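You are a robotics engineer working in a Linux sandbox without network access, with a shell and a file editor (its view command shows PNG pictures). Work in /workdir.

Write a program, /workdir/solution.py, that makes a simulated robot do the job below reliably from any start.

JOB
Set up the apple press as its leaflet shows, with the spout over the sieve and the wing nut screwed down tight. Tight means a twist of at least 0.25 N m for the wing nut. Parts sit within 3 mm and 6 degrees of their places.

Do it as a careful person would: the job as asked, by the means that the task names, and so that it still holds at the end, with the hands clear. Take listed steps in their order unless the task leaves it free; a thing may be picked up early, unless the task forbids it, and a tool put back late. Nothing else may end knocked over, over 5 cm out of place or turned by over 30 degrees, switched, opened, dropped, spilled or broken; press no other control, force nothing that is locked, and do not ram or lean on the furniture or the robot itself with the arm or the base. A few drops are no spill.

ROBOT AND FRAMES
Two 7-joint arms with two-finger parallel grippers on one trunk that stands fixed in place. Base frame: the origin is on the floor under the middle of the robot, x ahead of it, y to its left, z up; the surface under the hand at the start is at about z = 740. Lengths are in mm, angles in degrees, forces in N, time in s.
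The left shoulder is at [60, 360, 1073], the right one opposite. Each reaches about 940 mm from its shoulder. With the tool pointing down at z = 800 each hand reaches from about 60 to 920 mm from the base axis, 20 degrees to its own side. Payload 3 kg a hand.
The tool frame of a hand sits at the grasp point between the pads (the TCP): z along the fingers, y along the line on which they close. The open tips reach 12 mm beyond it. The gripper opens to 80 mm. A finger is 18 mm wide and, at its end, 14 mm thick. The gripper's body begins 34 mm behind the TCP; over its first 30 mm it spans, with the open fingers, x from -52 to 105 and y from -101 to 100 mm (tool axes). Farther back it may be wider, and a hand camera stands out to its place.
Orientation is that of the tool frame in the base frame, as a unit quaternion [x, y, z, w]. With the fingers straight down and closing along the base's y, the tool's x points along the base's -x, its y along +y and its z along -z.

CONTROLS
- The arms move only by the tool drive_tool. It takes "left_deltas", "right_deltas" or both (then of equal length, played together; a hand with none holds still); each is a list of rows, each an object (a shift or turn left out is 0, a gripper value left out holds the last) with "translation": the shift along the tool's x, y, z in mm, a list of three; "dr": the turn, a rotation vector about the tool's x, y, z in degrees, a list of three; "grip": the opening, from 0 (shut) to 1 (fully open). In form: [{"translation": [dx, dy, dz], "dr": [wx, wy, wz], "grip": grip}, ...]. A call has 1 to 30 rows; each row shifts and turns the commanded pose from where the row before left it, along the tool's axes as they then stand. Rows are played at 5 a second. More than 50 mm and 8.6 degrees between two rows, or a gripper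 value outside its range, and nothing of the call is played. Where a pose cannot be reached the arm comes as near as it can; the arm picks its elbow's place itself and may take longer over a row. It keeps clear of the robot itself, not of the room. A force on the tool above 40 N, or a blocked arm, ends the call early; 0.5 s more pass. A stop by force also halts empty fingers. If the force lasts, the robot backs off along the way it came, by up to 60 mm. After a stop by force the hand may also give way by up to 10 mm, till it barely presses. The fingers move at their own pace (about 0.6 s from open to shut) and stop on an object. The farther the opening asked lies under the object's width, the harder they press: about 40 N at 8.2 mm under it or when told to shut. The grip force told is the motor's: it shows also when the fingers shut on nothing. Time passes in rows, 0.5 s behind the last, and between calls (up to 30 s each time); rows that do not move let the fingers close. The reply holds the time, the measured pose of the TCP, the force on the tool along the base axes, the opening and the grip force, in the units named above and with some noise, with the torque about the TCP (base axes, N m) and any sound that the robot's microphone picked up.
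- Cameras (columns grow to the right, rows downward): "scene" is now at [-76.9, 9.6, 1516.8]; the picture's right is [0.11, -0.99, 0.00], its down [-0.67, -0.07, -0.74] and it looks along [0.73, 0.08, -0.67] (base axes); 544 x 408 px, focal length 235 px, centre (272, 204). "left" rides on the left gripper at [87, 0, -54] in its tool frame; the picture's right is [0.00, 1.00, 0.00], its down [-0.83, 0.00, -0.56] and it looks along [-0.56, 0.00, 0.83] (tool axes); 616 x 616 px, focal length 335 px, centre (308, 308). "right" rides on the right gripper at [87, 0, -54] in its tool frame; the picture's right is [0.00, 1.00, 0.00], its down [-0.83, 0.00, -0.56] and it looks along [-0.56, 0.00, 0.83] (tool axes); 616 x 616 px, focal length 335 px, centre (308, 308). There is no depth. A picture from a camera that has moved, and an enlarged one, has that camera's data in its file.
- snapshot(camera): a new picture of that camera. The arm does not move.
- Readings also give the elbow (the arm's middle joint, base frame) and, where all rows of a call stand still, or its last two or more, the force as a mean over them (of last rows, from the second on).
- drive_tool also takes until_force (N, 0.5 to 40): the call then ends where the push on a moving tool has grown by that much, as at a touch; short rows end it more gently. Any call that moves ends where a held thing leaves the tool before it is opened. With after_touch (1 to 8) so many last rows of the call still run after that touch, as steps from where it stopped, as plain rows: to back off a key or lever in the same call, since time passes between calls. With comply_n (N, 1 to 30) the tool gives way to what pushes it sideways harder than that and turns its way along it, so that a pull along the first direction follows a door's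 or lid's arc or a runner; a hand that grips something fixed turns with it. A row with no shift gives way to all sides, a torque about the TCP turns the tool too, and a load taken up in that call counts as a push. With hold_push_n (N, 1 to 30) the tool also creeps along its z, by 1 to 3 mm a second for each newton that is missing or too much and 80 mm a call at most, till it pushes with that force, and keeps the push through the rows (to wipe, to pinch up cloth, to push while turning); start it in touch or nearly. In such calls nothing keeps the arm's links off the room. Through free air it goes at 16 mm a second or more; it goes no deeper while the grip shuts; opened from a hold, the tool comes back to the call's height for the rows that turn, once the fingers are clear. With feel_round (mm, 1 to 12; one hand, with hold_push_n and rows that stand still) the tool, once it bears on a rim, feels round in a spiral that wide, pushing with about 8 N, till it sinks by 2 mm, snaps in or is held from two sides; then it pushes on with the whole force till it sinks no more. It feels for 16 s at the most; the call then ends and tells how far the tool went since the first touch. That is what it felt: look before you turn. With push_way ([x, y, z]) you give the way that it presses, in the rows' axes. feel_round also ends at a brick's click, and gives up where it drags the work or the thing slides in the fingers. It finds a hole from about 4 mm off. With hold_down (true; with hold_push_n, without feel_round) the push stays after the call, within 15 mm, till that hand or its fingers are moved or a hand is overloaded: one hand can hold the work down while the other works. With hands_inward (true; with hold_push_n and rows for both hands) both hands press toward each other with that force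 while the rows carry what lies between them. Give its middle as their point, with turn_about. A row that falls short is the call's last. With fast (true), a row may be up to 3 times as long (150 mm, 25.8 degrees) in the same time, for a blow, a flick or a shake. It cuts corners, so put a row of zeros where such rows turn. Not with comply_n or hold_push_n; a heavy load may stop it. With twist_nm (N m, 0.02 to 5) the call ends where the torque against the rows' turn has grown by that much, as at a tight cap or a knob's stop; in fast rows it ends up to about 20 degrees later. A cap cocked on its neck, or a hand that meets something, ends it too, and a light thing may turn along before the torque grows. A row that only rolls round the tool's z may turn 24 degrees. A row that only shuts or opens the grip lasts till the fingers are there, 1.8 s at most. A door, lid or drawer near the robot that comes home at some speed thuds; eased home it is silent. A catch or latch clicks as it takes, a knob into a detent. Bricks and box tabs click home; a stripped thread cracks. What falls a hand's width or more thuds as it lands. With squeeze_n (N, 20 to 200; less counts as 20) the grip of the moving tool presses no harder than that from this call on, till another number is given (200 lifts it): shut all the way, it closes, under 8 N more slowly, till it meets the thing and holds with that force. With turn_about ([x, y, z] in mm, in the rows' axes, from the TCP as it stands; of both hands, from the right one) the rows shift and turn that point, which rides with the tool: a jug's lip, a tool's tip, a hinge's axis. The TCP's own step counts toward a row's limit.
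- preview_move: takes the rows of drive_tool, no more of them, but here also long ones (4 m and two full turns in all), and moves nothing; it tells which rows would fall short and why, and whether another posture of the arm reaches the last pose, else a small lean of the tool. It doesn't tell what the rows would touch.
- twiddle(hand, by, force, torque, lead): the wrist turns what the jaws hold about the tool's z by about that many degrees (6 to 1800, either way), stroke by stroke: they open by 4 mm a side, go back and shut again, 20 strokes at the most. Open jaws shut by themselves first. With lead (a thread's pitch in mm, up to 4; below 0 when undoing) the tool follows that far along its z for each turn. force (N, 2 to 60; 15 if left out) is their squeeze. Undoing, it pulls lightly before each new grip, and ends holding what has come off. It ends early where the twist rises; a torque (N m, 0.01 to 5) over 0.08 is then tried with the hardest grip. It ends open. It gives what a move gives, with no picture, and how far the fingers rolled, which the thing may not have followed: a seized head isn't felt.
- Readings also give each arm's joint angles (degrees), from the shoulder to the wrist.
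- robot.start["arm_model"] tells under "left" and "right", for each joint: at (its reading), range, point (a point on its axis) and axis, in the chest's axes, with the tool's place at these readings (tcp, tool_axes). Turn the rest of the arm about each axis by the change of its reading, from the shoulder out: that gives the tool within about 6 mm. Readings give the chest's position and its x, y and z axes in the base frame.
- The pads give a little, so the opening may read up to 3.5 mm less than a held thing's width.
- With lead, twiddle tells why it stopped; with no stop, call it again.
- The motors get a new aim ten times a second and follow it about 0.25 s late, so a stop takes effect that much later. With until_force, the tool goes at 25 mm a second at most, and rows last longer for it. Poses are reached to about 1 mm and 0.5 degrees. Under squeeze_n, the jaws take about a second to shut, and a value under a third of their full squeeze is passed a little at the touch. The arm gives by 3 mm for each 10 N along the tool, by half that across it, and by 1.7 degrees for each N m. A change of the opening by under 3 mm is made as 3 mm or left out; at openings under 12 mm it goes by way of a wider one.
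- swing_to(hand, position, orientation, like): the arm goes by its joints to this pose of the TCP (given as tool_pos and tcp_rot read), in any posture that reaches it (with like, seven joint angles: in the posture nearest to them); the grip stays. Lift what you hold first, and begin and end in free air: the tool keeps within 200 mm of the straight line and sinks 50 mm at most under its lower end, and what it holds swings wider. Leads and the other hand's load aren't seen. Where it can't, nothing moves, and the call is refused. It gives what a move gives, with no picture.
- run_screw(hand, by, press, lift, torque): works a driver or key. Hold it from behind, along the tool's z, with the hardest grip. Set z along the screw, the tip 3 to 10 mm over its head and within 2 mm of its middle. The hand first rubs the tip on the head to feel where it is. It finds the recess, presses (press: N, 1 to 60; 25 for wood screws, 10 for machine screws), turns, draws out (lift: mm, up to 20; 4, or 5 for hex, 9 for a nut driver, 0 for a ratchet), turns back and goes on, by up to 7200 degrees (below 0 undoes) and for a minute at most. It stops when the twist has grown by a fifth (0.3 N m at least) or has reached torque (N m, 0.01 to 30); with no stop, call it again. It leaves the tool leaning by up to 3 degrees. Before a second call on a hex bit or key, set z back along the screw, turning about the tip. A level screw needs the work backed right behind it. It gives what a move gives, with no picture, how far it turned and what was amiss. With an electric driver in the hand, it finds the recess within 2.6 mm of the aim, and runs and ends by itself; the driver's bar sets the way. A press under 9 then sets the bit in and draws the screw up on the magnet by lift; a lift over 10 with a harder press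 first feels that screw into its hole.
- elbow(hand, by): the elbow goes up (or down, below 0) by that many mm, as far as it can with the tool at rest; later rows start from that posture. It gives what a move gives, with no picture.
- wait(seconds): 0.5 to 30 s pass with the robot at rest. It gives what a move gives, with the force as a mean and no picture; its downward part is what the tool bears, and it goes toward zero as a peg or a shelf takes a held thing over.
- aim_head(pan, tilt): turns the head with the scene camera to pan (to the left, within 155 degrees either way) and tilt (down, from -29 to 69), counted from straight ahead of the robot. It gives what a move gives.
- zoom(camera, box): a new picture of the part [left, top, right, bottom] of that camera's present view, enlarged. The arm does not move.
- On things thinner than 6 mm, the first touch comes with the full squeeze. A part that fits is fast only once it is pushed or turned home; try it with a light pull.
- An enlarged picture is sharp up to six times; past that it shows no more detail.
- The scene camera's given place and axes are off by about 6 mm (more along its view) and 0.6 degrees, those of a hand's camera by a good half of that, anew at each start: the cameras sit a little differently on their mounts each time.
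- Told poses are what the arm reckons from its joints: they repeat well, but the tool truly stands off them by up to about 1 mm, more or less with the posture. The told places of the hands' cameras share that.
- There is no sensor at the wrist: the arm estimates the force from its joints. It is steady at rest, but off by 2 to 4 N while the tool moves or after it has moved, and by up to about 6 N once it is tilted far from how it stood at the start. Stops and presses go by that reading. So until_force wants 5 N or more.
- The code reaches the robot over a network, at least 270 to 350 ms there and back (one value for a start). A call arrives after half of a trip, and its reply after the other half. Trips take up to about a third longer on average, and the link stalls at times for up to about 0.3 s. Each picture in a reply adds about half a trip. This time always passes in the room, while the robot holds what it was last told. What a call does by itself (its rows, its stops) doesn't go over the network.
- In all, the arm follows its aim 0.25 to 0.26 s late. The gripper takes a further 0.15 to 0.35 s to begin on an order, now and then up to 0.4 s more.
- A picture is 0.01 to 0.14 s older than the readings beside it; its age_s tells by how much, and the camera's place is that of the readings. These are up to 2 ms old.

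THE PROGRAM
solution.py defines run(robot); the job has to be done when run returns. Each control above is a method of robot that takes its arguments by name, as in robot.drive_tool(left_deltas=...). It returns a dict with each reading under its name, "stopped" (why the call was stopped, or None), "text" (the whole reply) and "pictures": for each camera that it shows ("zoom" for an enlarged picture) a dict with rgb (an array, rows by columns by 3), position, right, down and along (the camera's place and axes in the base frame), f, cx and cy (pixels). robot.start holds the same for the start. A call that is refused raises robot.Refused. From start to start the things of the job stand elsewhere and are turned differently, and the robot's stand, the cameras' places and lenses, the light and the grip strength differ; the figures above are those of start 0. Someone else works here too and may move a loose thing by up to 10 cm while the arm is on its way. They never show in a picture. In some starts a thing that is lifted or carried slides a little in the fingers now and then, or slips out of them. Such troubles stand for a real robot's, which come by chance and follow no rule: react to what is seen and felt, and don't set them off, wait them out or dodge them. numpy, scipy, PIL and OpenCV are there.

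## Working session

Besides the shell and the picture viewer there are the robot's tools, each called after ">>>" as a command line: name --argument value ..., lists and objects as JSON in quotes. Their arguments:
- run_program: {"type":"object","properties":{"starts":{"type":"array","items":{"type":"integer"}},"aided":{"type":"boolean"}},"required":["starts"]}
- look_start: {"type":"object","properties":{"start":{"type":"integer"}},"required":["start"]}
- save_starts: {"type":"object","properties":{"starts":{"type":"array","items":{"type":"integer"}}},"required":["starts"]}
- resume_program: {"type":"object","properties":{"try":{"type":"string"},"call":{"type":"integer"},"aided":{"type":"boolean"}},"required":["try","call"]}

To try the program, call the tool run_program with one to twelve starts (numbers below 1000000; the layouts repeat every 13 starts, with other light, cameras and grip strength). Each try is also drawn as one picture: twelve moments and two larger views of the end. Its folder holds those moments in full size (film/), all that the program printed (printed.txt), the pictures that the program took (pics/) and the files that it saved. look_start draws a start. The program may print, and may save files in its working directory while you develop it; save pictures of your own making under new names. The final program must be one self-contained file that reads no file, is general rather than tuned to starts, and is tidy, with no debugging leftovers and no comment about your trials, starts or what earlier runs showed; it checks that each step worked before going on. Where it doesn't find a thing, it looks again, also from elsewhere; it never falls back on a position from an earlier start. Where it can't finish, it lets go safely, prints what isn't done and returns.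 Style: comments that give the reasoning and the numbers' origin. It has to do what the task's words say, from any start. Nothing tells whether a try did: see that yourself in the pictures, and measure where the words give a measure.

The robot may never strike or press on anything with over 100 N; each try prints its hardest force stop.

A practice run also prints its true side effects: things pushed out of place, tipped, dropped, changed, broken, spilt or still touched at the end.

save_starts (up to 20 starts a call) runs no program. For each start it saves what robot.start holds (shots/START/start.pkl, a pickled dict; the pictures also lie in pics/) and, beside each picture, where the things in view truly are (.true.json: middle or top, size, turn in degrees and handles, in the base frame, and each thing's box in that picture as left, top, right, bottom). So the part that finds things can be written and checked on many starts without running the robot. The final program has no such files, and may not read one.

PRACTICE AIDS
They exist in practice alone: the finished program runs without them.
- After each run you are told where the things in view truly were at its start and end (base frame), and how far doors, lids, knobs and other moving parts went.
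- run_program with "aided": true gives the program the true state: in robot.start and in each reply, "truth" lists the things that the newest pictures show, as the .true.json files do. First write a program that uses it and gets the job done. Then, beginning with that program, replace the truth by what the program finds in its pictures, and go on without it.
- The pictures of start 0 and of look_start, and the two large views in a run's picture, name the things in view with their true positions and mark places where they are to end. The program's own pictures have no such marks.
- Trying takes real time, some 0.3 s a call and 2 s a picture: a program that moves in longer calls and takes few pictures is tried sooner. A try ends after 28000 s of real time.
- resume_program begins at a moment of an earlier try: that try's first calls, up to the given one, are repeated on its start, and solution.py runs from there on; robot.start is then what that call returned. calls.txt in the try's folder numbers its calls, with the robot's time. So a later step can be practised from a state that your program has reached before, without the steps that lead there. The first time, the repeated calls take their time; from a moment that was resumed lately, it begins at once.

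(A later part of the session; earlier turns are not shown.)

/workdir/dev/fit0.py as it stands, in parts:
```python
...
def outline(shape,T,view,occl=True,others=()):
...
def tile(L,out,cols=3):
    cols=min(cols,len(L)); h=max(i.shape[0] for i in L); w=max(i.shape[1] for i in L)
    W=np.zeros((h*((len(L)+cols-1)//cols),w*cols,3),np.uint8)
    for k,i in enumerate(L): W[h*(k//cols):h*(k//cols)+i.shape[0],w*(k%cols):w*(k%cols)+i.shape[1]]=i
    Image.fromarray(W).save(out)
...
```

View /tmp/m.png

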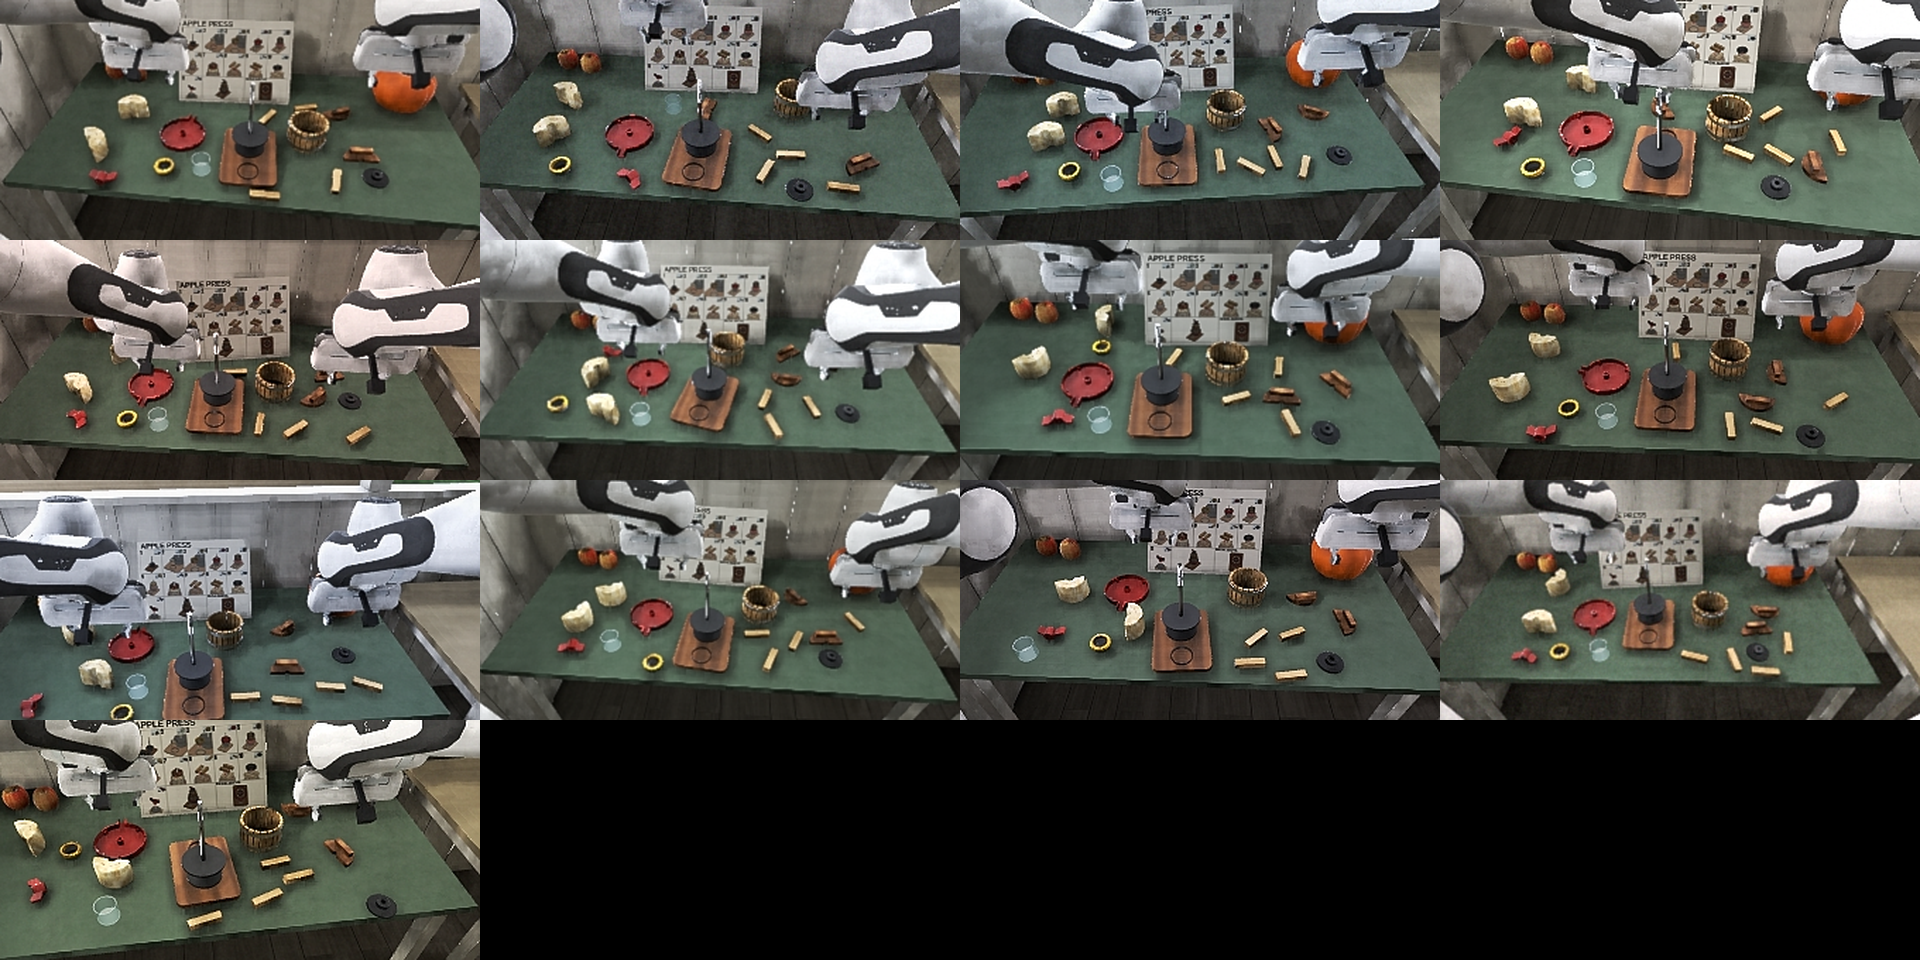

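```bash
cd /workdir; python3 - <<'E'
import json,glob
zs=set()
for f in glob.glob('shots/*/pics/000_scene.true.json'):
    for t in json.load(open(f))['things']: zs.add((t['name'],tuple(t['foot_top_z']),tuple(t['size']),t['tilt']))
for z in sorted(zs): print(z)
E
cat > src/a_geom.py <<'E'
import itertools
from collections import namedtuple

import cv2
import numpy as np
from scipy import ndimage
from scipy.spatial import cKDTree
from scipy.spatial.transform import Rotation

# ======================================================================================
# Geometry.  Lengths in mm, angles in degrees, poses as 4 x 4 matrices.
# ======================================================================================
EX, EY, EZ = np.eye(3)
SAME = np.eye(4)


def norm(v):
    return np.linalg.norm(v, axis=-1)


def unit(v):
    return v / np.maximum(norm(v), 1e-9)[..., None]


def wrap(angle, period=360.0):
    return (angle + period / 2) % period - period / 2


def pose_of(axes, position=(0.0, 0.0, 0.0)):
    """The pose with these x, y and z axes, which need not be quite square."""
    T = np.eye(4)
    T[:3, :3] = Rotation.from_matrix(np.array(axes, float).T).as_matrix()
    T[:3, 3] = position
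    return T


def shift(x=0.0, y=0.0, z=0.0):
    T = np.eye(4)
    T[:3, 3] = x, y, z
    return T


def turn(rotvec):
    T = np.eye(4)
    T[:3, :3] = cv2.Rodrigues(np.radians(rotvec).astype(float))[0]
    return T


def inv(T):
    return np.linalg.inv(T)


def apply(T, points):
    return np.asarray(points, float) @ T[:3, :3].T + T[:3, 3]


def rotvec_of(T):
    return Rotation.from_matrix(T[..., :3, :3]).as_rotvec(degrees=True)


def heading(v):
    return float(np.degrees(np.arctan2(v[1], v[0])))


def yaw_of(T):
    return heading(T[:3, 0])


def tilt_of(T):
    return float(np.degrees(np.arccos(np.clip(T[2, 2], -1, 1))))


def flat_pose(x, y, z, yaw):
    return shift(x, y, z) @ turn(yaw * EZ)


def raised(T, by):
    return shift(z=by) @ T


def nudged(T, step):
    """T shifted by step[:3] and turned by step[3:] about its own origin, along the outer axes."""
    out = turn(step[3:]) @ T
    out[:3, 3] = T[:3, 3] + step[:3]
    return out


def difference(A, B):
    """The step that nudges B onto A."""
    return np.r_[A[:3, 3] - B[:3, 3], rotvec_of(A @ inv(B))]


def arc(radius, start=0.0, end=360.0, count=24):
    a = np.radians(np.linspace(start, end, count, endpoint=end - start < 360))
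    return np.c_[np.cos(a), np.sin(a)] * radius


def rectangle(x0, x1, y0, y1):
    return np.array([[x0, y0], [x1, y0], [x1, y1], [x0, y1]], float)


def span(half, step):
    """Values from -half to half, with 0 among them."""
    return np.arange(-(half // step), half // step + 1) * step


def grid(*axes):
    return np.stack(np.meshgrid(*axes, indexing="ij"), -1).reshape(-1, len(axes)).astype(float)


class Shape:
    """A rigid thing: convex solids (what hides), points on them (what is in the way), edges (what is seen).

    An edge sample is a point, the edge's direction, the normals of the two faces that meet there, the
    radius by which the edge is rounded, and a flag for a drawn line.  A rod's outline has no faces: both
    normals are zero, and its direction tells on which side of the axis it lies.
    """

    def __init__(self):
        self.solids = []
        self.skin = np.zeros((0, 3))
        self.edges = np.zeros((0, 14))

    def solid(self, outline, z0, z1, T=SAME):
        """A prism over a convex, anticlockwise outline."""
        side = np.roll(outline, -1, 0) - outline
        normals = np.vstack([unit(np.c_[side[:, 1], -side[:, 0], np.zeros(len(side))]), -EZ, EZ])
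        offsets = np.r_[(normals[:-2, :2] * outline).sum(1), -z0, z1]
        rim = np.vstack([np.linspace(p, p + s, int(norm(s) / 5) + 1, endpoint=False) for p, s in zip(outline, side)])
        inner = grid(*[np.arange(low + 4, high - 2, 8) for low, high in zip(outline.min(0), outline.max(0))])
        inner = inner[(inner @ normals[:-2, :2].T < offsets[:-2]).all(1)]
        layers = [(rim, z) for z in np.linspace(z0, z1, int((z1 - z0) / 12) + 2)] + [(inner, z0), (inner, z1)]
        self.skin = np.vstack([self.skin] + [apply(T, np.c_[flat, np.full(len(flat), z)]) for flat, z in layers])
        normals = normals @ T[:3, :3].T
        self.solids.append((normals, offsets + normals @ T[:3, 3]))
        return self

    def tube(self, inner, outer, z0, z1, start=0.0, end=360.0, count=16, T=SAME):
        """A round wall as a ring of convex pieces."""
        angles = np.linspace(start, end, count + 1)
        for a, b in zip(angles, angles[1:]):
            self.solid(np.vstack([arc(outer, a, b, 3), arc(inner, a, b, 2)[::-1]]), z0, z1, T)
        return self

    def edge(self, points, along, face_a, face_b, rounding=0.0, T=SAME, drawn=False):
        vectors = [np.broadcast_to(v, points.shape) @ T[:3, :3].T for v in (along, face_a, face_b)]
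        rows = np.hstack([apply(T, points), *vectors, np.tile([rounding, drawn], (len(points), 1))])
        self.edges = np.vstack([self.edges, rows])
        return self

    def line(self, p, q, face_a, face_b, rounding=0.0, T=SAME, step=3.0, drawn=False):
        p, q = np.array(p, float), np.array(q, float)
        count = max(2, int(norm(q - p) / step))
        points = p + np.outer((np.arange(count) + 1) / (count + 1), q - p)
        return self.edge(points, unit(q - p), face_a, face_b, rounding, T, drawn)

    def circle(self, radius, z, up=1, out=1, start=0.0, end=360.0, T=SAME, step=3.0):
        """The rim between a level face (facing up or down) and a round wall (facing out or in)."""
        count = max(8, int(np.radians(end - start) * radius / step))
        radial = np.c_[arc(1.0, start, end, count), np.zeros(count)]
        return self.edge(radial * radius + z * EZ, np.cross(EZ, radial), up * EZ, out * radial, 0.0, T)

    def rod(self, radius, z0, z1, step=3.0):
        for ends in ((z0, z1), (z1, z0)):
            self.line(ends[0] * EZ, ends[1] * EZ, np.zeros(3), np.zeros(3), radius, step=step)
        return self

    def slab(self, outline, z0, z1, rounding=0.0, T=SAME, bottom=True, step=3.0):
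        """A convex prism with all its edges."""
        self.solid(outline, z0, z1, T)
        side = np.roll(outline, -1, 0) - outline
        normals = unit(np.c_[side[:, 1], -side[:, 0], np.zeros(len(side))])
        before = np.roll(normals, 1, 0)
        inward = (normals + before) / (1 + (normals * before).sum(1, keepdims=True))
        core = np.c_[outline, np.zeros(len(outline))] - rounding * inward
        low, high = (z0 + rounding) * EZ, (z1 - rounding) * EZ
        for p, q, normal, last in zip(core, np.roll(core, -1, 0), normals, before):
            self.line(p + high, q + high, EZ, normal, rounding, T, step)
            self.line(p + low, p + high, last, normal, rounding, T, step)
            if bottom:
                self.line(p + low, q + low, -EZ, normal, rounding, T, step)
        return self

    def hides(self, T, points, eye, slack=0.4):
        """Which of the points are hidden from the eye by this shape, standing at T and shrunk by slack."""
        back = inv(T)
        local, eye = apply(back, points), apply(back, eye)
        # The ray starts 2 mm off the point, so that an edge is not hidden by its own faces.
        local = local + 2.0 * unit(eye - local)
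        hidden = np.zeros(len(points), bool)
        for normals, offsets in self.solids:
            rate = (eye - local) @ normals.T
            at = (offsets - slack - local @ normals.T) / np.where(np.abs(rate) < 1e-9, 1e-9, rate)
            enter = np.where(rate < 0, at, 0.0).max(1)
            leave = np.where(rate >= 0, at, 1.0).min(1)
            hidden |= np.maximum(enter, 0.0) < np.minimum(leave, 1.0)
        return hidden

    def distance(self, T, points):
        """A lower bound of each point's distance from this shape standing at T; below 0 inside it."""
        local = apply(inv(T), points)
        return np.min([(local @ normals.T - offsets).max(1) for normals, offsets in self.solids], axis=0)


E
cat > src/b_shapes.py <<'E'
# ======================================================================================
# The things.  All sizes were measured in enlarged pictures of the hand cameras.
# Each part's origin is on its bottom, on the line where the spindle will be.
# ======================================================================================
TABLE_Z = 740.0
TIP_Z = 266.0  # the spindle's tip above the table
RING_X = -102.8  # the beaker's ring; the stand's x axis runs from it to the spindle


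def stand_shape():
    s = Shape().solid(rectangle(-150, 90, -85, 85), 0, 18).solid(arc(45), 18, 73).solid(arc(57.75), 73.2, 80)
    s.solid(arc(6, count=8), 80, TIP_Z).rod(6, 100, 190, step=5)
    for p, q, normal in (((-134, -83), (74, -83), -EY), ((-134, 83), (74, 83), EY),
                         ((-148, -69), (-148, 69), -EX), ((88, -69), (88, 69), EX)):
        s.line((*p, 16), (*q, 16), EZ, normal, 2, step=6).line((*p, 5.6), (*q, 5.6), -EZ, normal, 2, step=9)
    s.circle(57.75, 80, step=4).circle(57.75, 73.2, up=-1, step=6)
    ring = dict(T=shift(RING_X), step=5)
    s.circle(28.75, 23.2, out=-1, **ring).circle(32, 23.2, **ring)
    return s.circle(32, 18, up=-1, **ring).circle(28.75, 18, up=-1, out=-1, **ring)


def beaker_shape():
    s = Shape().tube(25.7, 28, 0, 50).circle(28, 50).circle(25.7, 50, out=-1).circle(28, 3.5, step=5)
    s.solids = []  # glass hides nothing
    return s


def sieve_shape():
    s = Shape().tube(21, 29, 17.5, 27).solid(arc(23.5), 0, 17.5).rod(23.5, 2, 12)
    return s.circle(29, 25.8).circle(29, 17.5, up=-1).circle(21, 24.7, out=-1).circle(23.5, 0, up=-1, step=5)


def pan_shape():
    """The spout points along x."""
    s = Shape().tube(73.7, 77, 0, 22, 9, 351, 20).solid(arc(74), 0, 3.7).solid(arc(9, count=12), 0, 22.5)
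    wall = dict(start=15, end=345, step=5)
    s.circle(77, 21.5, **wall).circle(73.7, 22, out=-1, **wall).circle(77, 2, up=-1, **wall)
    s.circle(9, 22.5, step=2).circle(6.4, 22.5, out=-1, step=2)
    for y in (-10.5, 10.5):
        s.slab(rectangle(75, 98.5, y - 1.5, y + 1.5), 0, 22, bottom=False, step=2)
    for angle in (45, 135, 225, 315):  # the lugs that centre the cage
        s.solid(rectangle(64, 74, -4, 4), 3, 16, turn(angle * EZ))
    return s


def cage_shape():
    s = Shape()
    for angle in range(0, 360, 18):
        s.slab(rectangle(55, 62, -7.7, 7.7), 0, 80, 1.0, turn(angle * EZ), bottom=False, step=4)
    # The slats' upright edges lie too close together to tell apart; their tops and the hoops remain.
    s.edges = s.edges[np.abs(s.edges[:, 5]) < 0.5]
    for z in (8.5, 19, 60.5, 72):
        radial = np.c_[arc(1.0, count=50), np.zeros(50)]
        s.edge(63.4 * radial + z * EZ, np.cross(EZ, radial), radial, radial)
    return s


def bag_shape():
    """Half a round, bulging along y.  The cloth is lumpy and lies about 1.5 mm inside the size that the
    fingers meet, so the exact place comes from the red zigzag seam on top."""
    s = Shape().tube(13, 52.5, 0, 72, 2, 178, 8)
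    for z, up in ((69, 1), (2, -1)):
        s.circle(50.5, z, up=up, start=8, end=172, step=4)
        for sign in (1, -1):
            s.line((sign * 14, 3, z), (sign * 47, 3, z), up * EZ, -EY, step=4)
    seam = np.c_[arc(1.0, 22.5, 157.5, 24) * np.tile([[34], [30]], (12, 1)), np.full(24, 72)]
    for p, q in zip(seam, seam[1:]):
        s.line(p, q, EZ, EZ, step=1.5, drawn=True)
    return s


def board_shape():
    """Half a round, bulging along y, with a batten on top."""
    s = Shape().tube(7.5, 53.8, 0, 14, 1, 179, 8).slab(rectangle(-34, 34, 22, 37.5), 10, 32, 1.8, bottom=False)
    s.circle(53.8, 14, start=5, end=175).circle(53.8, 0, up=-1, start=5, end=175, step=5)
    s.circle(7.1, 14, out=-1, start=20, end=160, step=2)
    for sign in (1, -1):
        s.line((sign * 9, 0.8, 14), (sign * 53, 0.8, 14), EZ, -EY).line((sign * 9, 0.8, 0), (sign * 53, 0.8, 0), -EZ, -EY)
    return s


def block_shape():
    return Shape().slab(rectangle(-42, 42, -10, 10), 0, 20, 1.35, step=2.5)


def plate_shape():
    s = Shape().solid(arc(38), 0, 5).solid(arc(15, count=16), 0, 18.5).solid(arc(13.5, count=16), 0, 20)
    s.circle(38, 5).circle(36, 7, step=6).circle(38, 0, up=-1).circle(15, 18.5, step=2)
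    return s.circle(6.6, 20, out=-1, step=1.5)


def nut_shape():
    """The wings spread along x."""
    s = Shape().solid(arc(15, count=16), 0, 30).circle(15, 0, up=-1, step=2).circle(14.5, 29.5, step=2).rod(15, 0, 7)
    wing = np.array([(14, 6.9), (40, 16), (40, 40), (26.2, 40), (14, 29.1)])
    for angle in (0, 180):
        s.slab(wing, -3.6, 3.6, 1.0, turn(angle * EZ) @ turn(90 * EX), step=2.5)
    s.edges = s.edges[(norm(s.edges[:, :2]) > 16.5) | (s.edges[:, 12] != 1.0)]  # the wings' roots are in the hub
    return s


E
cat > src/d_arm.py <<'E'
# ======================================================================================
# The arms.
# ======================================================================================
DOWN = pose_of([-EX, EY, -EZ])  # the tool with its fingers straight down, closing along y
CAMERA = pose_of([EY, (-0.8269, 0, -0.5624), (-0.5624, 0, 0.8269)], (86.6, 0, -53.5))  # as told, in the tool's frame
FULL_OPENING = 80.0


def hand_boxes(opening):
    """The gripper as boxes (low and high corner) in the tool's frame: the task's figures, refined by pictures."""
    boxes = [((-19, -101, -50), (19, 101, -34)), ((-25, -101, -75), (25, 101, -50)),  # the body, wider farther back
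             ((-31, -101, -108), (31, 101, -75)), ((-53, -17, -87), (-18, 17, -46)),  # and the box on its side
             ((74, -14, -86), (110, 14, -49)), ((18, -7, -86), (74, 7, -56))]  # the camera and its stalk
    for sign in (1, -1):  # each finger: its end, and the root that slants outward
        for half_width, inner, outer, z0, z1 in ((8.75, 0, 14, -6, 12), (10.5, 1, 20, -20, -6), (10.5, 1, 26, -34, -20)):
            y0, y1 = sorted((sign * (opening / 2 + inner), sign * (opening / 2 + outer)))
            boxes.append(((-half_width, y0, z0), (half_width, y1, z1)))
    return np.array(boxes, float)


def hand_shape(opening):
    s = Shape()
    for low, high in hand_boxes(opening):
        s.solids.append((np.vstack([-np.eye(3), np.eye(3)]), np.r_[-low, high]))
    return s


class Chain:
    """An arm's joints, for many postures at once."""

    def __init__(self, model, chest):
        self.told = np.array(model["at"], float)
        self.low, self.high = np.array(model["range"], float).T
        self.points = apply(chest, model["point"])
        self.axes = unit(np.array(model["axis"]) @ chest[:3, :3].T)
        self.tool = chest @ pose_of(model["tool_axes"], model["tcp"])

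    def forward(self, q):
        """Each joint's point and axis, and the tool's pose."""
        angles = np.radians(q - self.told)[:, :, None, None]
        T, points, axes = np.tile(SAME, (len(q), 1, 1)), [], []
        for k, (point, axis) in enumerate(zip(self.points, self.axes)):
            points.append(T[:, :3, :3] @ point + T[:, :3, 3])
            axes.append(T[:, :3, :3] @ axis)
            K = np.array([[0, -axis[2], axis[1]], [axis[2], 0, -axis[0]], [-axis[1], axis[0], 0]])
            joint = np.tile(SAME, (len(q), 1, 1))
            joint[:, :3, :3] += np.sin(angles[:, k]) * K + (1 - np.cos(angles[:, k])) * (K @ K)
            joint[:, :3, 3] = point - joint[:, :3, :3] @ point
            T = T @ joint
        return np.stack(points, 1), np.stack(axes, 1), T @ self.tool

    def solve(self, poses, q, rounds):
        """Damped least squares from the postures q on, with a weak pull toward the elbow standing up.
        The last joint is left unbounded.  Returns the postures and how far (mm) each still falls short."""
        lever = 250.0  # mm that weigh as much as a radian
        for _ in range(rounds + 1):
            points, axes, tool = self.forward(q)
            error = np.c_[(poses - tool)[:, :3, 3] / lever, np.radians(rotvec_of(poses @ tool.transpose(0, 2, 1)))]
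            J = np.concatenate([np.cross(axes, tool[:, None, :3, 3] - points) / lever, axes], 2)
            pull = -np.radians(q) * (0, 0, 0.1, 0, 0.05, 0, 0)
            rest = error - np.einsum("nji,nj->ni", J, pull)
            step = pull + (J @ np.linalg.solve(J.transpose(0, 2, 1) @ J + 1e-3 * np.eye(6), rest[..., None]))[..., 0]
            q = q + np.degrees(step * np.minimum(1, 0.4 / np.maximum(np.abs(step).max(1, keepdims=True), 1e-9)))
            q[:, :6] = np.clip(q[:, :6], self.low[:6] + 3, self.high[:6] - 3)
        return q, norm(error) * lever


class Link:
    """The robot, with its latest readings."""

    def __init__(self, robot):
        self.robot = robot
        self.readings = dict(robot.start)

    def call(self, control, **arguments):
        reply = getattr(self.robot, control)(**arguments)
        self.readings.update(reply)
        return reply


class Arm:
    def __init__(self, link, side):
        self.link, self.side = link, side
        self.sign = 1 if side == "left" else -1
        start = link.robot.start
        self.chain = Chain(start["arm_model"][side], pose_of(start["chest axes"], start["chest position"]))
        self.shoulder = self.chain.points[0]
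        self.mount = CAMERA

    def reading(self, name):
        return np.array(self.link.readings[f"{self.side}_{name}"], float)

    @property
    def pose(self):
        return pose_of(Rotation.from_quat(self.reading("tcp_rot")).as_matrix().T, self.reading("tool_pos"))

    @property
    def opening(self):
        return float(self.reading("opening"))

    def drive(self, poses, speed=45.0, spin=8.0, opening=None, rest=0, **options):
        """Goes through the poses, by at most speed mm and spin degrees a row, then stands still for rest rows.
        Returns why the robot stopped early, or None."""
        rows, last = [], self.pose
        for goal in poses:
            start, step = last, difference(goal, last)
            count = int(max(1, np.ceil(norm(step[:3]) / speed), np.ceil(norm(step[3:]) / spin)))
            for k in range(1, count + 1):
                here = nudged(start, step * k / count)
                delta, last = inv(last) @ here, here
                rows.append({"translation": delta[:3, 3].tolist(), "dr": rotvec_of(delta).tolist()})
        rows += [{"translation": [0.0, 0.0, 0.0]} for _ in range(rest)]
        if opening is not None:
            rows[0]["grip"] = float(np.clip(opening / FULL_OPENING, 0, 1))
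        for first in range(0, len(rows), 30):  # a call takes 30 rows
            stopped = self.link.call("drive_tool", **{f"{self.side}_deltas": rows[first:first + 30]}, **options)["stopped"]
            if stopped:
                return stopped
        return None


E
cat > dev/build.py <<'E'
import sys,glob
def source(names=None):
    fs=sorted(glob.glob('/workdir/src/*.py'))
    if names: fs=[f for f in fs if f.split('/')[-1][0] in names]
    return ''.join(open(f).read() for f in fs)
if __name__=='__main__':
    s=source()
    for t in sys.argv[1:]: s+='\n'+open(t).read()
    open('/workdir/solution.py','w').write(s.rstrip()+'\n')
E
cat > dev/x_survey.py <<'E'
import pickle
def aim(target,head,elev,dist,flip=False):
    R=turn(head*EZ)@(turn((elev-55.8)*EY)@DOWN if not flip else turn(180*EZ)@turn((180-elev-55.8)*EY)@DOWN)
    cam=R@CAMERA
    return shift(*(np.array(target)-cam[:3,2]*dist-cam[:3,3]))@R
def run(robot):
    link=Link(robot); arms=[Arm(link,s) for s in ('left','right')]
    truth=robot.start['truth']; log=[]
    st=[t for t in truth if t['name']=='press stand'][0]['centre']
    def go(a,T,tag,pic=True):
        P=a.pose; d=difference(T,P); 
        # unwind through the middle of the last joint's range
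        y0,y1=[a.sign*yaw_of(X@inv(DOWN)) for X in (P,T)]
        y0,y1=[wrap(y+60)-60 for y in (y0,y1)]
        tw=a.sign*(y1-y0); R1=turn(-tw*EZ)@T; dr=rotvec_of(R1@inv(P)); way=[]
        for k in np.linspace(0,1,int(max(abs(tw)/7.5,norm(d[:3])/44,norm(dr)/3))+2)[1:]:
            X=turn(k*tw*EZ)@turn(k*dr)@P; X[:3,3]=P[:3,3]+k*d[:3]; way.append(X)
        q0=a.reading('joint angles')
        s=a.drive(way,speed=49,spin=8.5,rest=2)
        if s: print(tag,s)
        r={k:v for k,v in link.readings.items() if k not in('pictures','truth','arm_model')}
        p=link.call('snapshot',camera=a.side)['pictures'][a.side] if pic else None
        log.append(dict(side=a.side,tag=tag,pic=p,r=r,T=T,way=way,q0=q0))
    for a in arms: a.drive([shift(0,0,1110-a.pose[2,3])@a.pose])
    for a in arms: go(a,flat_pose(450,a.sign*400,1110,0)@DOWN,'home',False)
    for a in arms:
        g=a.sign
        for box in ([90,400,200,510],[416,400,526,510]):
            log.append(dict(side=a.side,tag='finger',pic=link.call('zoom',camera=a.side,box=box)['pictures']['zoom'],r={k:v for k,v in link.readings.items() if k not in('pictures','truth','arm_model')}))
        go(a,aim((700,g*420,740),0,75,450),'survey')
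        go(a,aim((700,g*120,740),-g*15,75,450),'survey')
        c=np.array([st[0],st[1],800.])
        go(a,aim(c,g*40,70,360),'stand')
        go(a,aim(c,-g*20,56,380),'stand')
        go(a,aim(c,-g*90,60,380),'stand')
        go(a,aim(c,-g*140,80,360),'stand')
        go(a,aim((800,g*100,740),g*20,90,450,True),'survey')
        go(a,aim((830,g*400,740),g*20,90,450,True),'survey')
        go(a,flat_pose(450,a.sign*400,1110,0)@DOWN,'home',False)
    pickle.dump((truth,log,{k:v for k,v in robot.start.items() if k!='pictures'}),open('survey.pkl','wb'))
    print(link.readings['clock'])
E
python3 dev/build.py dev/x_survey.py; python3 -c "
exec(open('solution.py').read())
for f in (stand_shape,beaker_shape,sieve_shape,pan_shape,cage_shape,bag_shape,board_shape,block_shape,plate_shape,nut_shape):
    s=f(); print(f.__name__,len(s.solids),len(s.skin),len(s.edges))
print(aim((700,420,740),0,75,450).round(2)); print(aim((800,100,740),20,90,450,True).round(2)); print(aim((657,27,800),-90,60,380).round(2));print(aim((657,27,800),-20,56,380).round(2))
"
```

```text
('apple pulp bag', (740.0, 812.0), (105.0, 51.0, 72.0), 0)
('drip pan', (740.0, 762.0), (154.0, 175.0, 22.0), 0)
('half-moon board', (740.0, 772.0), (108.0, 53.0, 32.0), 0)
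('juice beaker', (740.0, 790.0), (56.0, 56.0, 50.0), 0)
('juice sieve', (740.0, 767.0), (58.0, 58.0, 27.0), 0)
('press leaflet', (740.0, 1005.0), (420.0, 193.0, 265.0), 0)
('press stand', (740.0, 1006.0), (170.0, 240.0, 266.0), 0)
('pressing block', (740.0, 760.0), (84.0, 20.0, 20.0), 0)
('pressure plate', (740.0, 760.0), (76.0, 74.0, 20.0), 0)
('slatted cage', (740.0, 820.0), (126.0, 126.0, 80.0), 0)
('wing nut', (740.0, 770.0), (80.0, 30.0, 40.0), 90)
stand_shape 4 3046 528
beaker_shape 0 880 146
sieve_shape 17 552 198
pan_shape 28 1802 448
cage_shape 20 2000 400
bag_shape 8 1600 173
board_shape 9 918 220
block_shape 1 172 176
plate_shape 3 460 269
nut_shape 3 272 220
[[-9.40000e-01  0.00000e+00 -3.30000e-01  6.47560e+02]
 [ 0.00000e+00  1.00000e+00  0.00000e+00  4.20000e+02]
 [ 3.30000e-01  0.00000e+00 -9.40000e-01  1.09562e+03]
 [ 0.00000e+00  0.00000e+00  0.00000e+00  1.00000e+00]]
[[ 7.80000e-01  3.40000e-01  5.30000e-01  7.61110e+02]
 [ 2.80000e-01 -9.40000e-01  1.90000e-01  8.58400e+01]
 [ 5.60000e-01  0.00000e+00 -8.30000e-01  1.09707e+03]
 [ 0.00000e+00  0.00000e+00  0.00000e+00  1.00000e+00]]
[[-0.00000e+00  1.00000e+00 -0.00000e+00  6.57000e+02]
 [ 1.00000e+00  0.00000e+00  7.00000e-02  1.34670e+02]
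 [ 7.00000e-02  0.00000e+00 -1.00000e+00  1.06932e+03]
 [ 0.00000e+00  0.00000e+00  0.00000e+00  1.00000e+00]]
[[-9.40000e-01  3.40000e-01 -0.00000e+00  5.38420e+02]
 [ 3.40000e-01  9.40000e-01  0.00000e+00  7.01600e+01]
 [ 0.00000e+00  0.00000e+00 -1.00000e+00  1.06116e+03]
 [ 0.00000e+00  0.00000e+00  0.00000e+00  1.00000e+00]]
```

>>> run_program --starts '[0,1,3]' --aided true

```text
start 0: the program ran to its end; ended at 70 s after 42 calls; force stops 0; side effects: none; picture: runs/011_start0/film.png
truly, at the start (base frame, mm): press stand middle [657.0, 27.0, 873.0], turned -89.0 degrees; juice beaker middle [592.0, 168.0, 765.0], turned -175.0 degrees; juice sieve middle [576.0, 280.0, 753.0], turned -87.0 degrees; drip pan middle [747.0, 256.0, 751.0], turned 79.0 degrees; slatted cage middle [761.0, -158.0, 780.0], turned -16.0 degrees; apple pulp bag middle [638.0, 513.0, 776.0], turned -144.0 degrees; half-moon board middle [703.0, -326.0, 756.0], turned -89.0 degrees; apple pulp bag middle [833.0, 457.0, 776.0], turned -78.0 degrees; half-moon board middle [902.0, -286.0, 756.0], turned 115.0 degrees; pressing block middle [506.0, -28.0, 750.0], turned 89.0 degrees; pressing block middle [853.0, -28.0, 750.0], turned -32.0 degrees; pressing block middle [581.0, -236.0, 750.0], turned -11.0 degrees; pressing block middle [921.0, -165.0, 750.0], turned 107.0 degrees; pressure plate middle [615.0, -357.0, 750.0], turned 101.0 degrees; wing nut middle [520.0, 455.0, 755.0], turned 87.0 degrees
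truly, at the end (base frame, mm): press stand middle [657.0, 27.0, 873.0], turned -89.0 degrees; juice beaker middle [592.0, 168.0, 765.0], turned -175.0 degrees; juice sieve middle [576.0, 280.0, 753.0], turned -87.0 degrees; drip pan middle [747.0, 256.0, 751.0], turned 79.0 degrees; slatted cage middle [761.0, -158.0, 780.0], turned -16.0 degrees; apple pulp bag middle [638.0, 513.0, 776.0], turned -144.0 degrees; half-moon board middle [703.0, -326.0, 756.0], turned -89.0 degrees; apple pulp bag middle [833.0, 457.0, 776.0], turned -78.0 degrees; half-moon board middle [902.0, -286.0, 756.0], turned 115.0 degrees; pressing block middle [506.0, -28.0, 750.0], turned 89.0 degrees; pressing block middle [853.0, -28.0, 750.0], turned -32.0 degrees; pressing block middle [581.0, -236.0, 750.0], turned -11.0 degrees; pressing block middle [921.0, -165.0, 750.0], turned 107.0 degrees; pressure plate middle [615.0, -357.0, 750.0], turned 101.0 degrees; wing nut middle [520.0, 455.0, 755.0], turned 87.0 degrees
70.2

start 1: the program ran to its end; ended at 73 s after 42 calls; force stops 0; side effects: none; picture: runs/011_start1/film.png
truly, at the start (base frame, mm): press stand middle [580.0, 90.0, 873.0], turned -96.0 degrees; juice beaker middle [794.0, 202.0, 765.0], turned -84.0 degrees; juice sieve middle [496.0, 487.0, 753.0], turned 29.0 degrees; drip pan middle [645.0, 324.0, 751.0], turned -91.0 degrees; slatted cage middle [839.0, -210.0, 780.0], turned -39.0 degrees; apple pulp bag middle [623.0, 565.0, 776.0], turned -42.0 degrees; half-moon board middle [593.0, -390.0, 756.0], turned -63.0 degrees; apple pulp bag middle [803.0, 570.0, 776.0], turned -120.0 degrees; half-moon board middle [797.0, 91.0, 756.0], turned -14.0 degrees; pressing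 block middle [494.0, -323.0, 750.0], turned -95.0 degrees; pressing block middle [534.0, -109.0, 750.0], turned -27.0 degrees; pressing block middle [604.0, -188.0, 750.0], turned 92.0 degrees; pressing block middle [689.0, -96.0, 750.0], turned 50.0 degrees; pressure plate middle [485.0, -204.0, 750.0], turned 6.0 degrees; wing nut middle [475.0, 273.0, 755.0], turned -128.0 degrees; press leaflet middle [1000.0, 121.0, 873.0], turned -88.0 degrees
truly, at the end (base frame, mm): press stand middle [580.0, 90.0, 873.0], turned -96.0 degrees; juice beaker middle [794.0, 202.0, 765.0], turned -84.0 degrees; juice sieve middle [496.0, 487.0, 753.0], turned 29.0 degrees; drip pan middle [645.0, 324.0, 751.0], turned -91.0 degrees; slatted cage middle [839.0, -210.0, 780.0], turned -39.0 degrees; apple pulp bag middle [623.0, 565.0, 776.0], turned -42.0 degrees; half-moon board middle [593.0, -390.0, 756.0], turned -63.0 degrees; apple pulp bag middle [803.0, 570.0, 776.0], turned -120.0 degrees; half-moon board middle [797.0, 91.0, 756.0], turned -14.0 degrees; pressing block middle [494.0, -323.0, 750.0], turned -95.0 degrees; pressing block middle [534.0, -109.0, 750.0], turned -27.0 degrees; pressing block middle [604.0, -188.0, 750.0], turned 92.0 degrees; pressing block middle [689.0, -96.0, 750.0], turned 50.0 degrees; pressure plate middle [485.0, -204.0, 750.0], turned 6.0 degrees; wing nut middle [475.0, 273.0, 755.0], turned -128.0 degrees
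72.5

start 3: the program ran to its end; ended at 71 s after 42 calls; force stops 0; side effects: none; picture: runs/011_start3/film.png
truly, at the start (base frame, mm): press stand middle [625.0, 120.0, 873.0], turned 90.0 degrees; juice beaker middle [536.0, 307.0, 765.0], turned 79.0 degrees; juice sieve middle [540.0, 445.0, 753.0], turned -80.0 degrees; drip pan middle [698.0, 354.0, 751.0], turned -97.0 degrees; slatted cage middle [783.0, -52.0, 780.0], turned -93.0 degrees; apple pulp bag middle [736.0, 544.0, 776.0], turned -94.0 degrees; half-moon board middle [659.0, -282.0, 756.0], turned 3.0 degrees; apple pulp bag middle [923.0, 422.0, 776.0], turned -98.0 degrees; half-moon board middle [836.0, 156.0, 756.0], turned 29.0 degrees; pressing block middle [684.0, -194.0, 750.0], turned 54.0 degrees; pressing block middle [674.0, -86.0, 750.0], turned -113.0 degrees; pressing block middle [853.0, -183.0, 750.0], turned -44.0 degrees; pressing block middle [758.0, -363.0, 750.0], turned 8.0 degrees; pressure plate middle [577.0, -182.0, 750.0], turned -132.0 degrees; wing nut middle [646.0, 560.0, 755.0], turned 150.0 degrees
truly, at the end (base frame, mm): press stand middle [625.0, 120.0, 873.0], turned 90.0 degrees; juice beaker middle [536.0, 307.0, 765.0], turned 79.0 degrees; juice sieve middle [540.0, 445.0, 753.0], turned -80.0 degrees; drip pan middle [698.0, 354.0, 751.0], turned -97.0 degrees; slatted cage middle [783.0, -52.0, 780.0], turned -93.0 degrees; apple pulp bag middle [736.0, 544.0, 776.0], turned -94.0 degrees; half-moon board middle [659.0, -282.0, 756.0], turned 3.0 degrees; apple pulp bag middle [923.0, 422.0, 776.0], turned -98.0 degrees; half-moon board middle [836.0, 156.0, 756.0], turned 29.0 degrees; pressing block middle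 [684.0, -194.0, 750.0], turned 54.0 degrees; pressing block middle [674.0, -86.0, 750.0], turned -113.0 degrees; pressing block middle [853.0, -183.0, 750.0], turned -44.0 degrees; pressing block middle [758.0, -363.0, 750.0], turned 8.0 degrees; pressure plate middle [577.0, -182.0, 750.0], turned -132.0 degrees; wing nut middle [646.0, 560.0, 755.0], turned 150.0 degrees
71.2
```

```bash
cd /workdir; cat > dev/common.py <<'E'
import sys; sys.path.insert(0,'/workdir/dev')
from build import source
exec(compile(source(),'src','exec'))
import pickle,glob,json,time
from PIL import Image
np.set_printoptions(precision=2,suppress=True,linewidth=170)
def tile(L,out='/tmp/m.png',cols=3,size=None):
    if size: L=[cv2.resize(np.ascontiguousarray(i),(size,size*i.shape[0]//i.shape[1]),interpolation=cv2.INTER_AREA) for i in L]
    cols=min(cols,len(L)); h=max(i.shape[0] for i in L); w=max(i.shape[1] for i in L)
    W=np.zeros((h*((len(L)+cols-1)//cols),w*cols,3),np.uint8)
    for k,i in enumerate(L): W[h*(k//cols):h*(k//cols)+i.shape[0],w*(k%cols):w*(k%cols)+i.shape[1]]=i
    Image.fromarray(W).save(out)
def toolpose(r,h): return pose_of(Rotation.from_quat(r[h+'_tcp_rot']).as_matrix().T,r[h+'_tool_pos'])
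E
cat > dev/t.py <<'E'
exec(open('/workdir/dev/common.py').read())
for k in (0,1):
    truth,log,start=pickle.load(open(f'runs/011_start{k}/survey.pkl','rb'))
    for e in log:
        if e['tag']=='finger': continue
        h=e['side']; ch=Chain(start['arm_model'][h],pose_of(start['chest axes'],start['chest position']))
        q=e['q0'][None]
        for X in e['way']: q,err=ch.solve(X[None],q,3)
        qt=np.array(e['r'][h+'_joint angles'])
        q2,err2=ch.solve(e['T'][None],np.array([[0,0,0,110,0,65,qt[6]]],float),25)
        P=ch.forward(np.vstack([q,q2,qt]))[0]
        T=toolpose(e['r'],h)
        s=f"{h[0]} {e['tag'][:4]} q{qt.round()} dq{(q[0]-qt).round()} e/w {norm(P[0,3]-P[2,3]):.0f} {norm(P[0,4]-P[2,4]):.0f} | {norm(P[1,3]-P[2,3]):.0f} {norm(P[1,4]-P[2,4]):.0f} trk{difference(T,e['T'])[:3].round(1)}"
        if e['pic']:
            p=e['pic']; C=pose_of([p['right'],p['down'],p['along']],p['position']); s+=f" cam{difference(C,T@CAMERA)}"
        print(s)
tile([e['pic']['rgb'][::-1,::-1] for e in log if e['tag'] in('survey','stand')],cols=4,size=450)
E
python3 dev/t.py
```

```text
l home q[ -1. -29.  -4. 142.  -2.  67.  -4.] dq[-1. -4. -1.  4.  5. -7.  0.] e/w 21 26 | 37 40 trk[-0.1  0.5 -0.7]
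r home q[ -1. -29.  -4. 142.  -2.  67.  -4.] dq[-1. -3. -1.  3.  5. -5. -0.] e/w 16 22 | 37 41 trk[-0.3  0.6 -0.2]
l surv q[-2. 20. -4. 86. -0. 94. -6.] dq[ -3.  -7.   4.  11.  -2. -14.   4.] e/w 41 39 | 75 75 trk[ 0.1  0.  -0.1] cam[-0.05  0.23 -0.23  0.06 -0.05 -0.07]
l surv q[16. 28.  7. 73. -1. 98.  7.] dq[ 3. -1. -3.  2. -3. -2. -0.] e/w 11 15 | 98 91 trk[-0.6 -0.6 -1.1] cam[ 0.23  0.64  0.16 -0.06  0.07 -0.01]
l stan q[26. 25.  5. 85. 12. 76. 67.] dq[  8.  32.  -6. -53. -12.  54.  -6.] e/w 180 104 | 32 49 trk[-0.2  0.1  1. ] cam[ 0.15  0.38 -0.22 -0.05  0.04  0.04]
l stan q[ 23.   3.   8. 117.  -0.  61.  11.] dq[ -6.   5.  -4.  -5.  33.  13. -12.] e/w 35 88 | 25 35 trk[-0.2  0.9 -0.3] cam[ 0.4   0.03 -0.04 -0.02  0.04  0.11]
l stan q[ 15.  17.   8.  96.  -7.  69. -65.] dq[-5.  1. -5.  1. 39.  4. -7.] e/w 24 92 | 20 27 trk[ 0.7 -0.4 -0.2] cam[-0.12  0.18  0.    0.09 -0.04 -0.01]
l stan q[ 23.  22.  13.  93. -32.  63. -91.] dq[-2. -0. -7. -1. 39. -1. -5.] e/w 15 72 | 13 66 trk[-0.1 -0.6 -0.4] cam[ 0.05  0.39  0.26 -0.05  0.05 -0.  ]
l surv q[  16.   25.   11.   89.  -39.   48. -113.] dq[ 4.  3. -7. -8. 25.  8. -7.] e/w 18 32 | 89 106 trk[0.6 1.2 0.8] cam[ 0.1   0.21 -0.35  0.    0.05  0.02]
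l surv q[  -9.   18.    8.  102.  -26.   30. -142.] dq[ 8.  0. -9. -1. 16.  0. -2.] e/w 12 4 | 90 115 trk[-0.7 -0.3 -0.7] cam[ 0.6   0.11 -0.15 -0.01  0.04  0.02]Traceback (most recent call last):
  File "/workdir/dev/t.py", line 8, in <module>
    for X in e['way']: q,err=ch.solve(X[None],q,3)
                             ~~~~~~~~^^^^^^^^^^^^^
  File "src", line 363, in solve
  File "src", line 58, in rotvec_of
  File "scipy/spatial/transform/_rotation.pyx", line 1143, in scipy.spatial.transform._rotation.Rotation.from_matrix
ValueError: Non-positive determinant (left-handed or null coordinate frame) in rotation matrix 0: [[ 238748.98  191425.32  532956.36]
 [ 197912.61  158683.9   441796.95]
 [ 550408.9   441308.98 1228671.03]].
```

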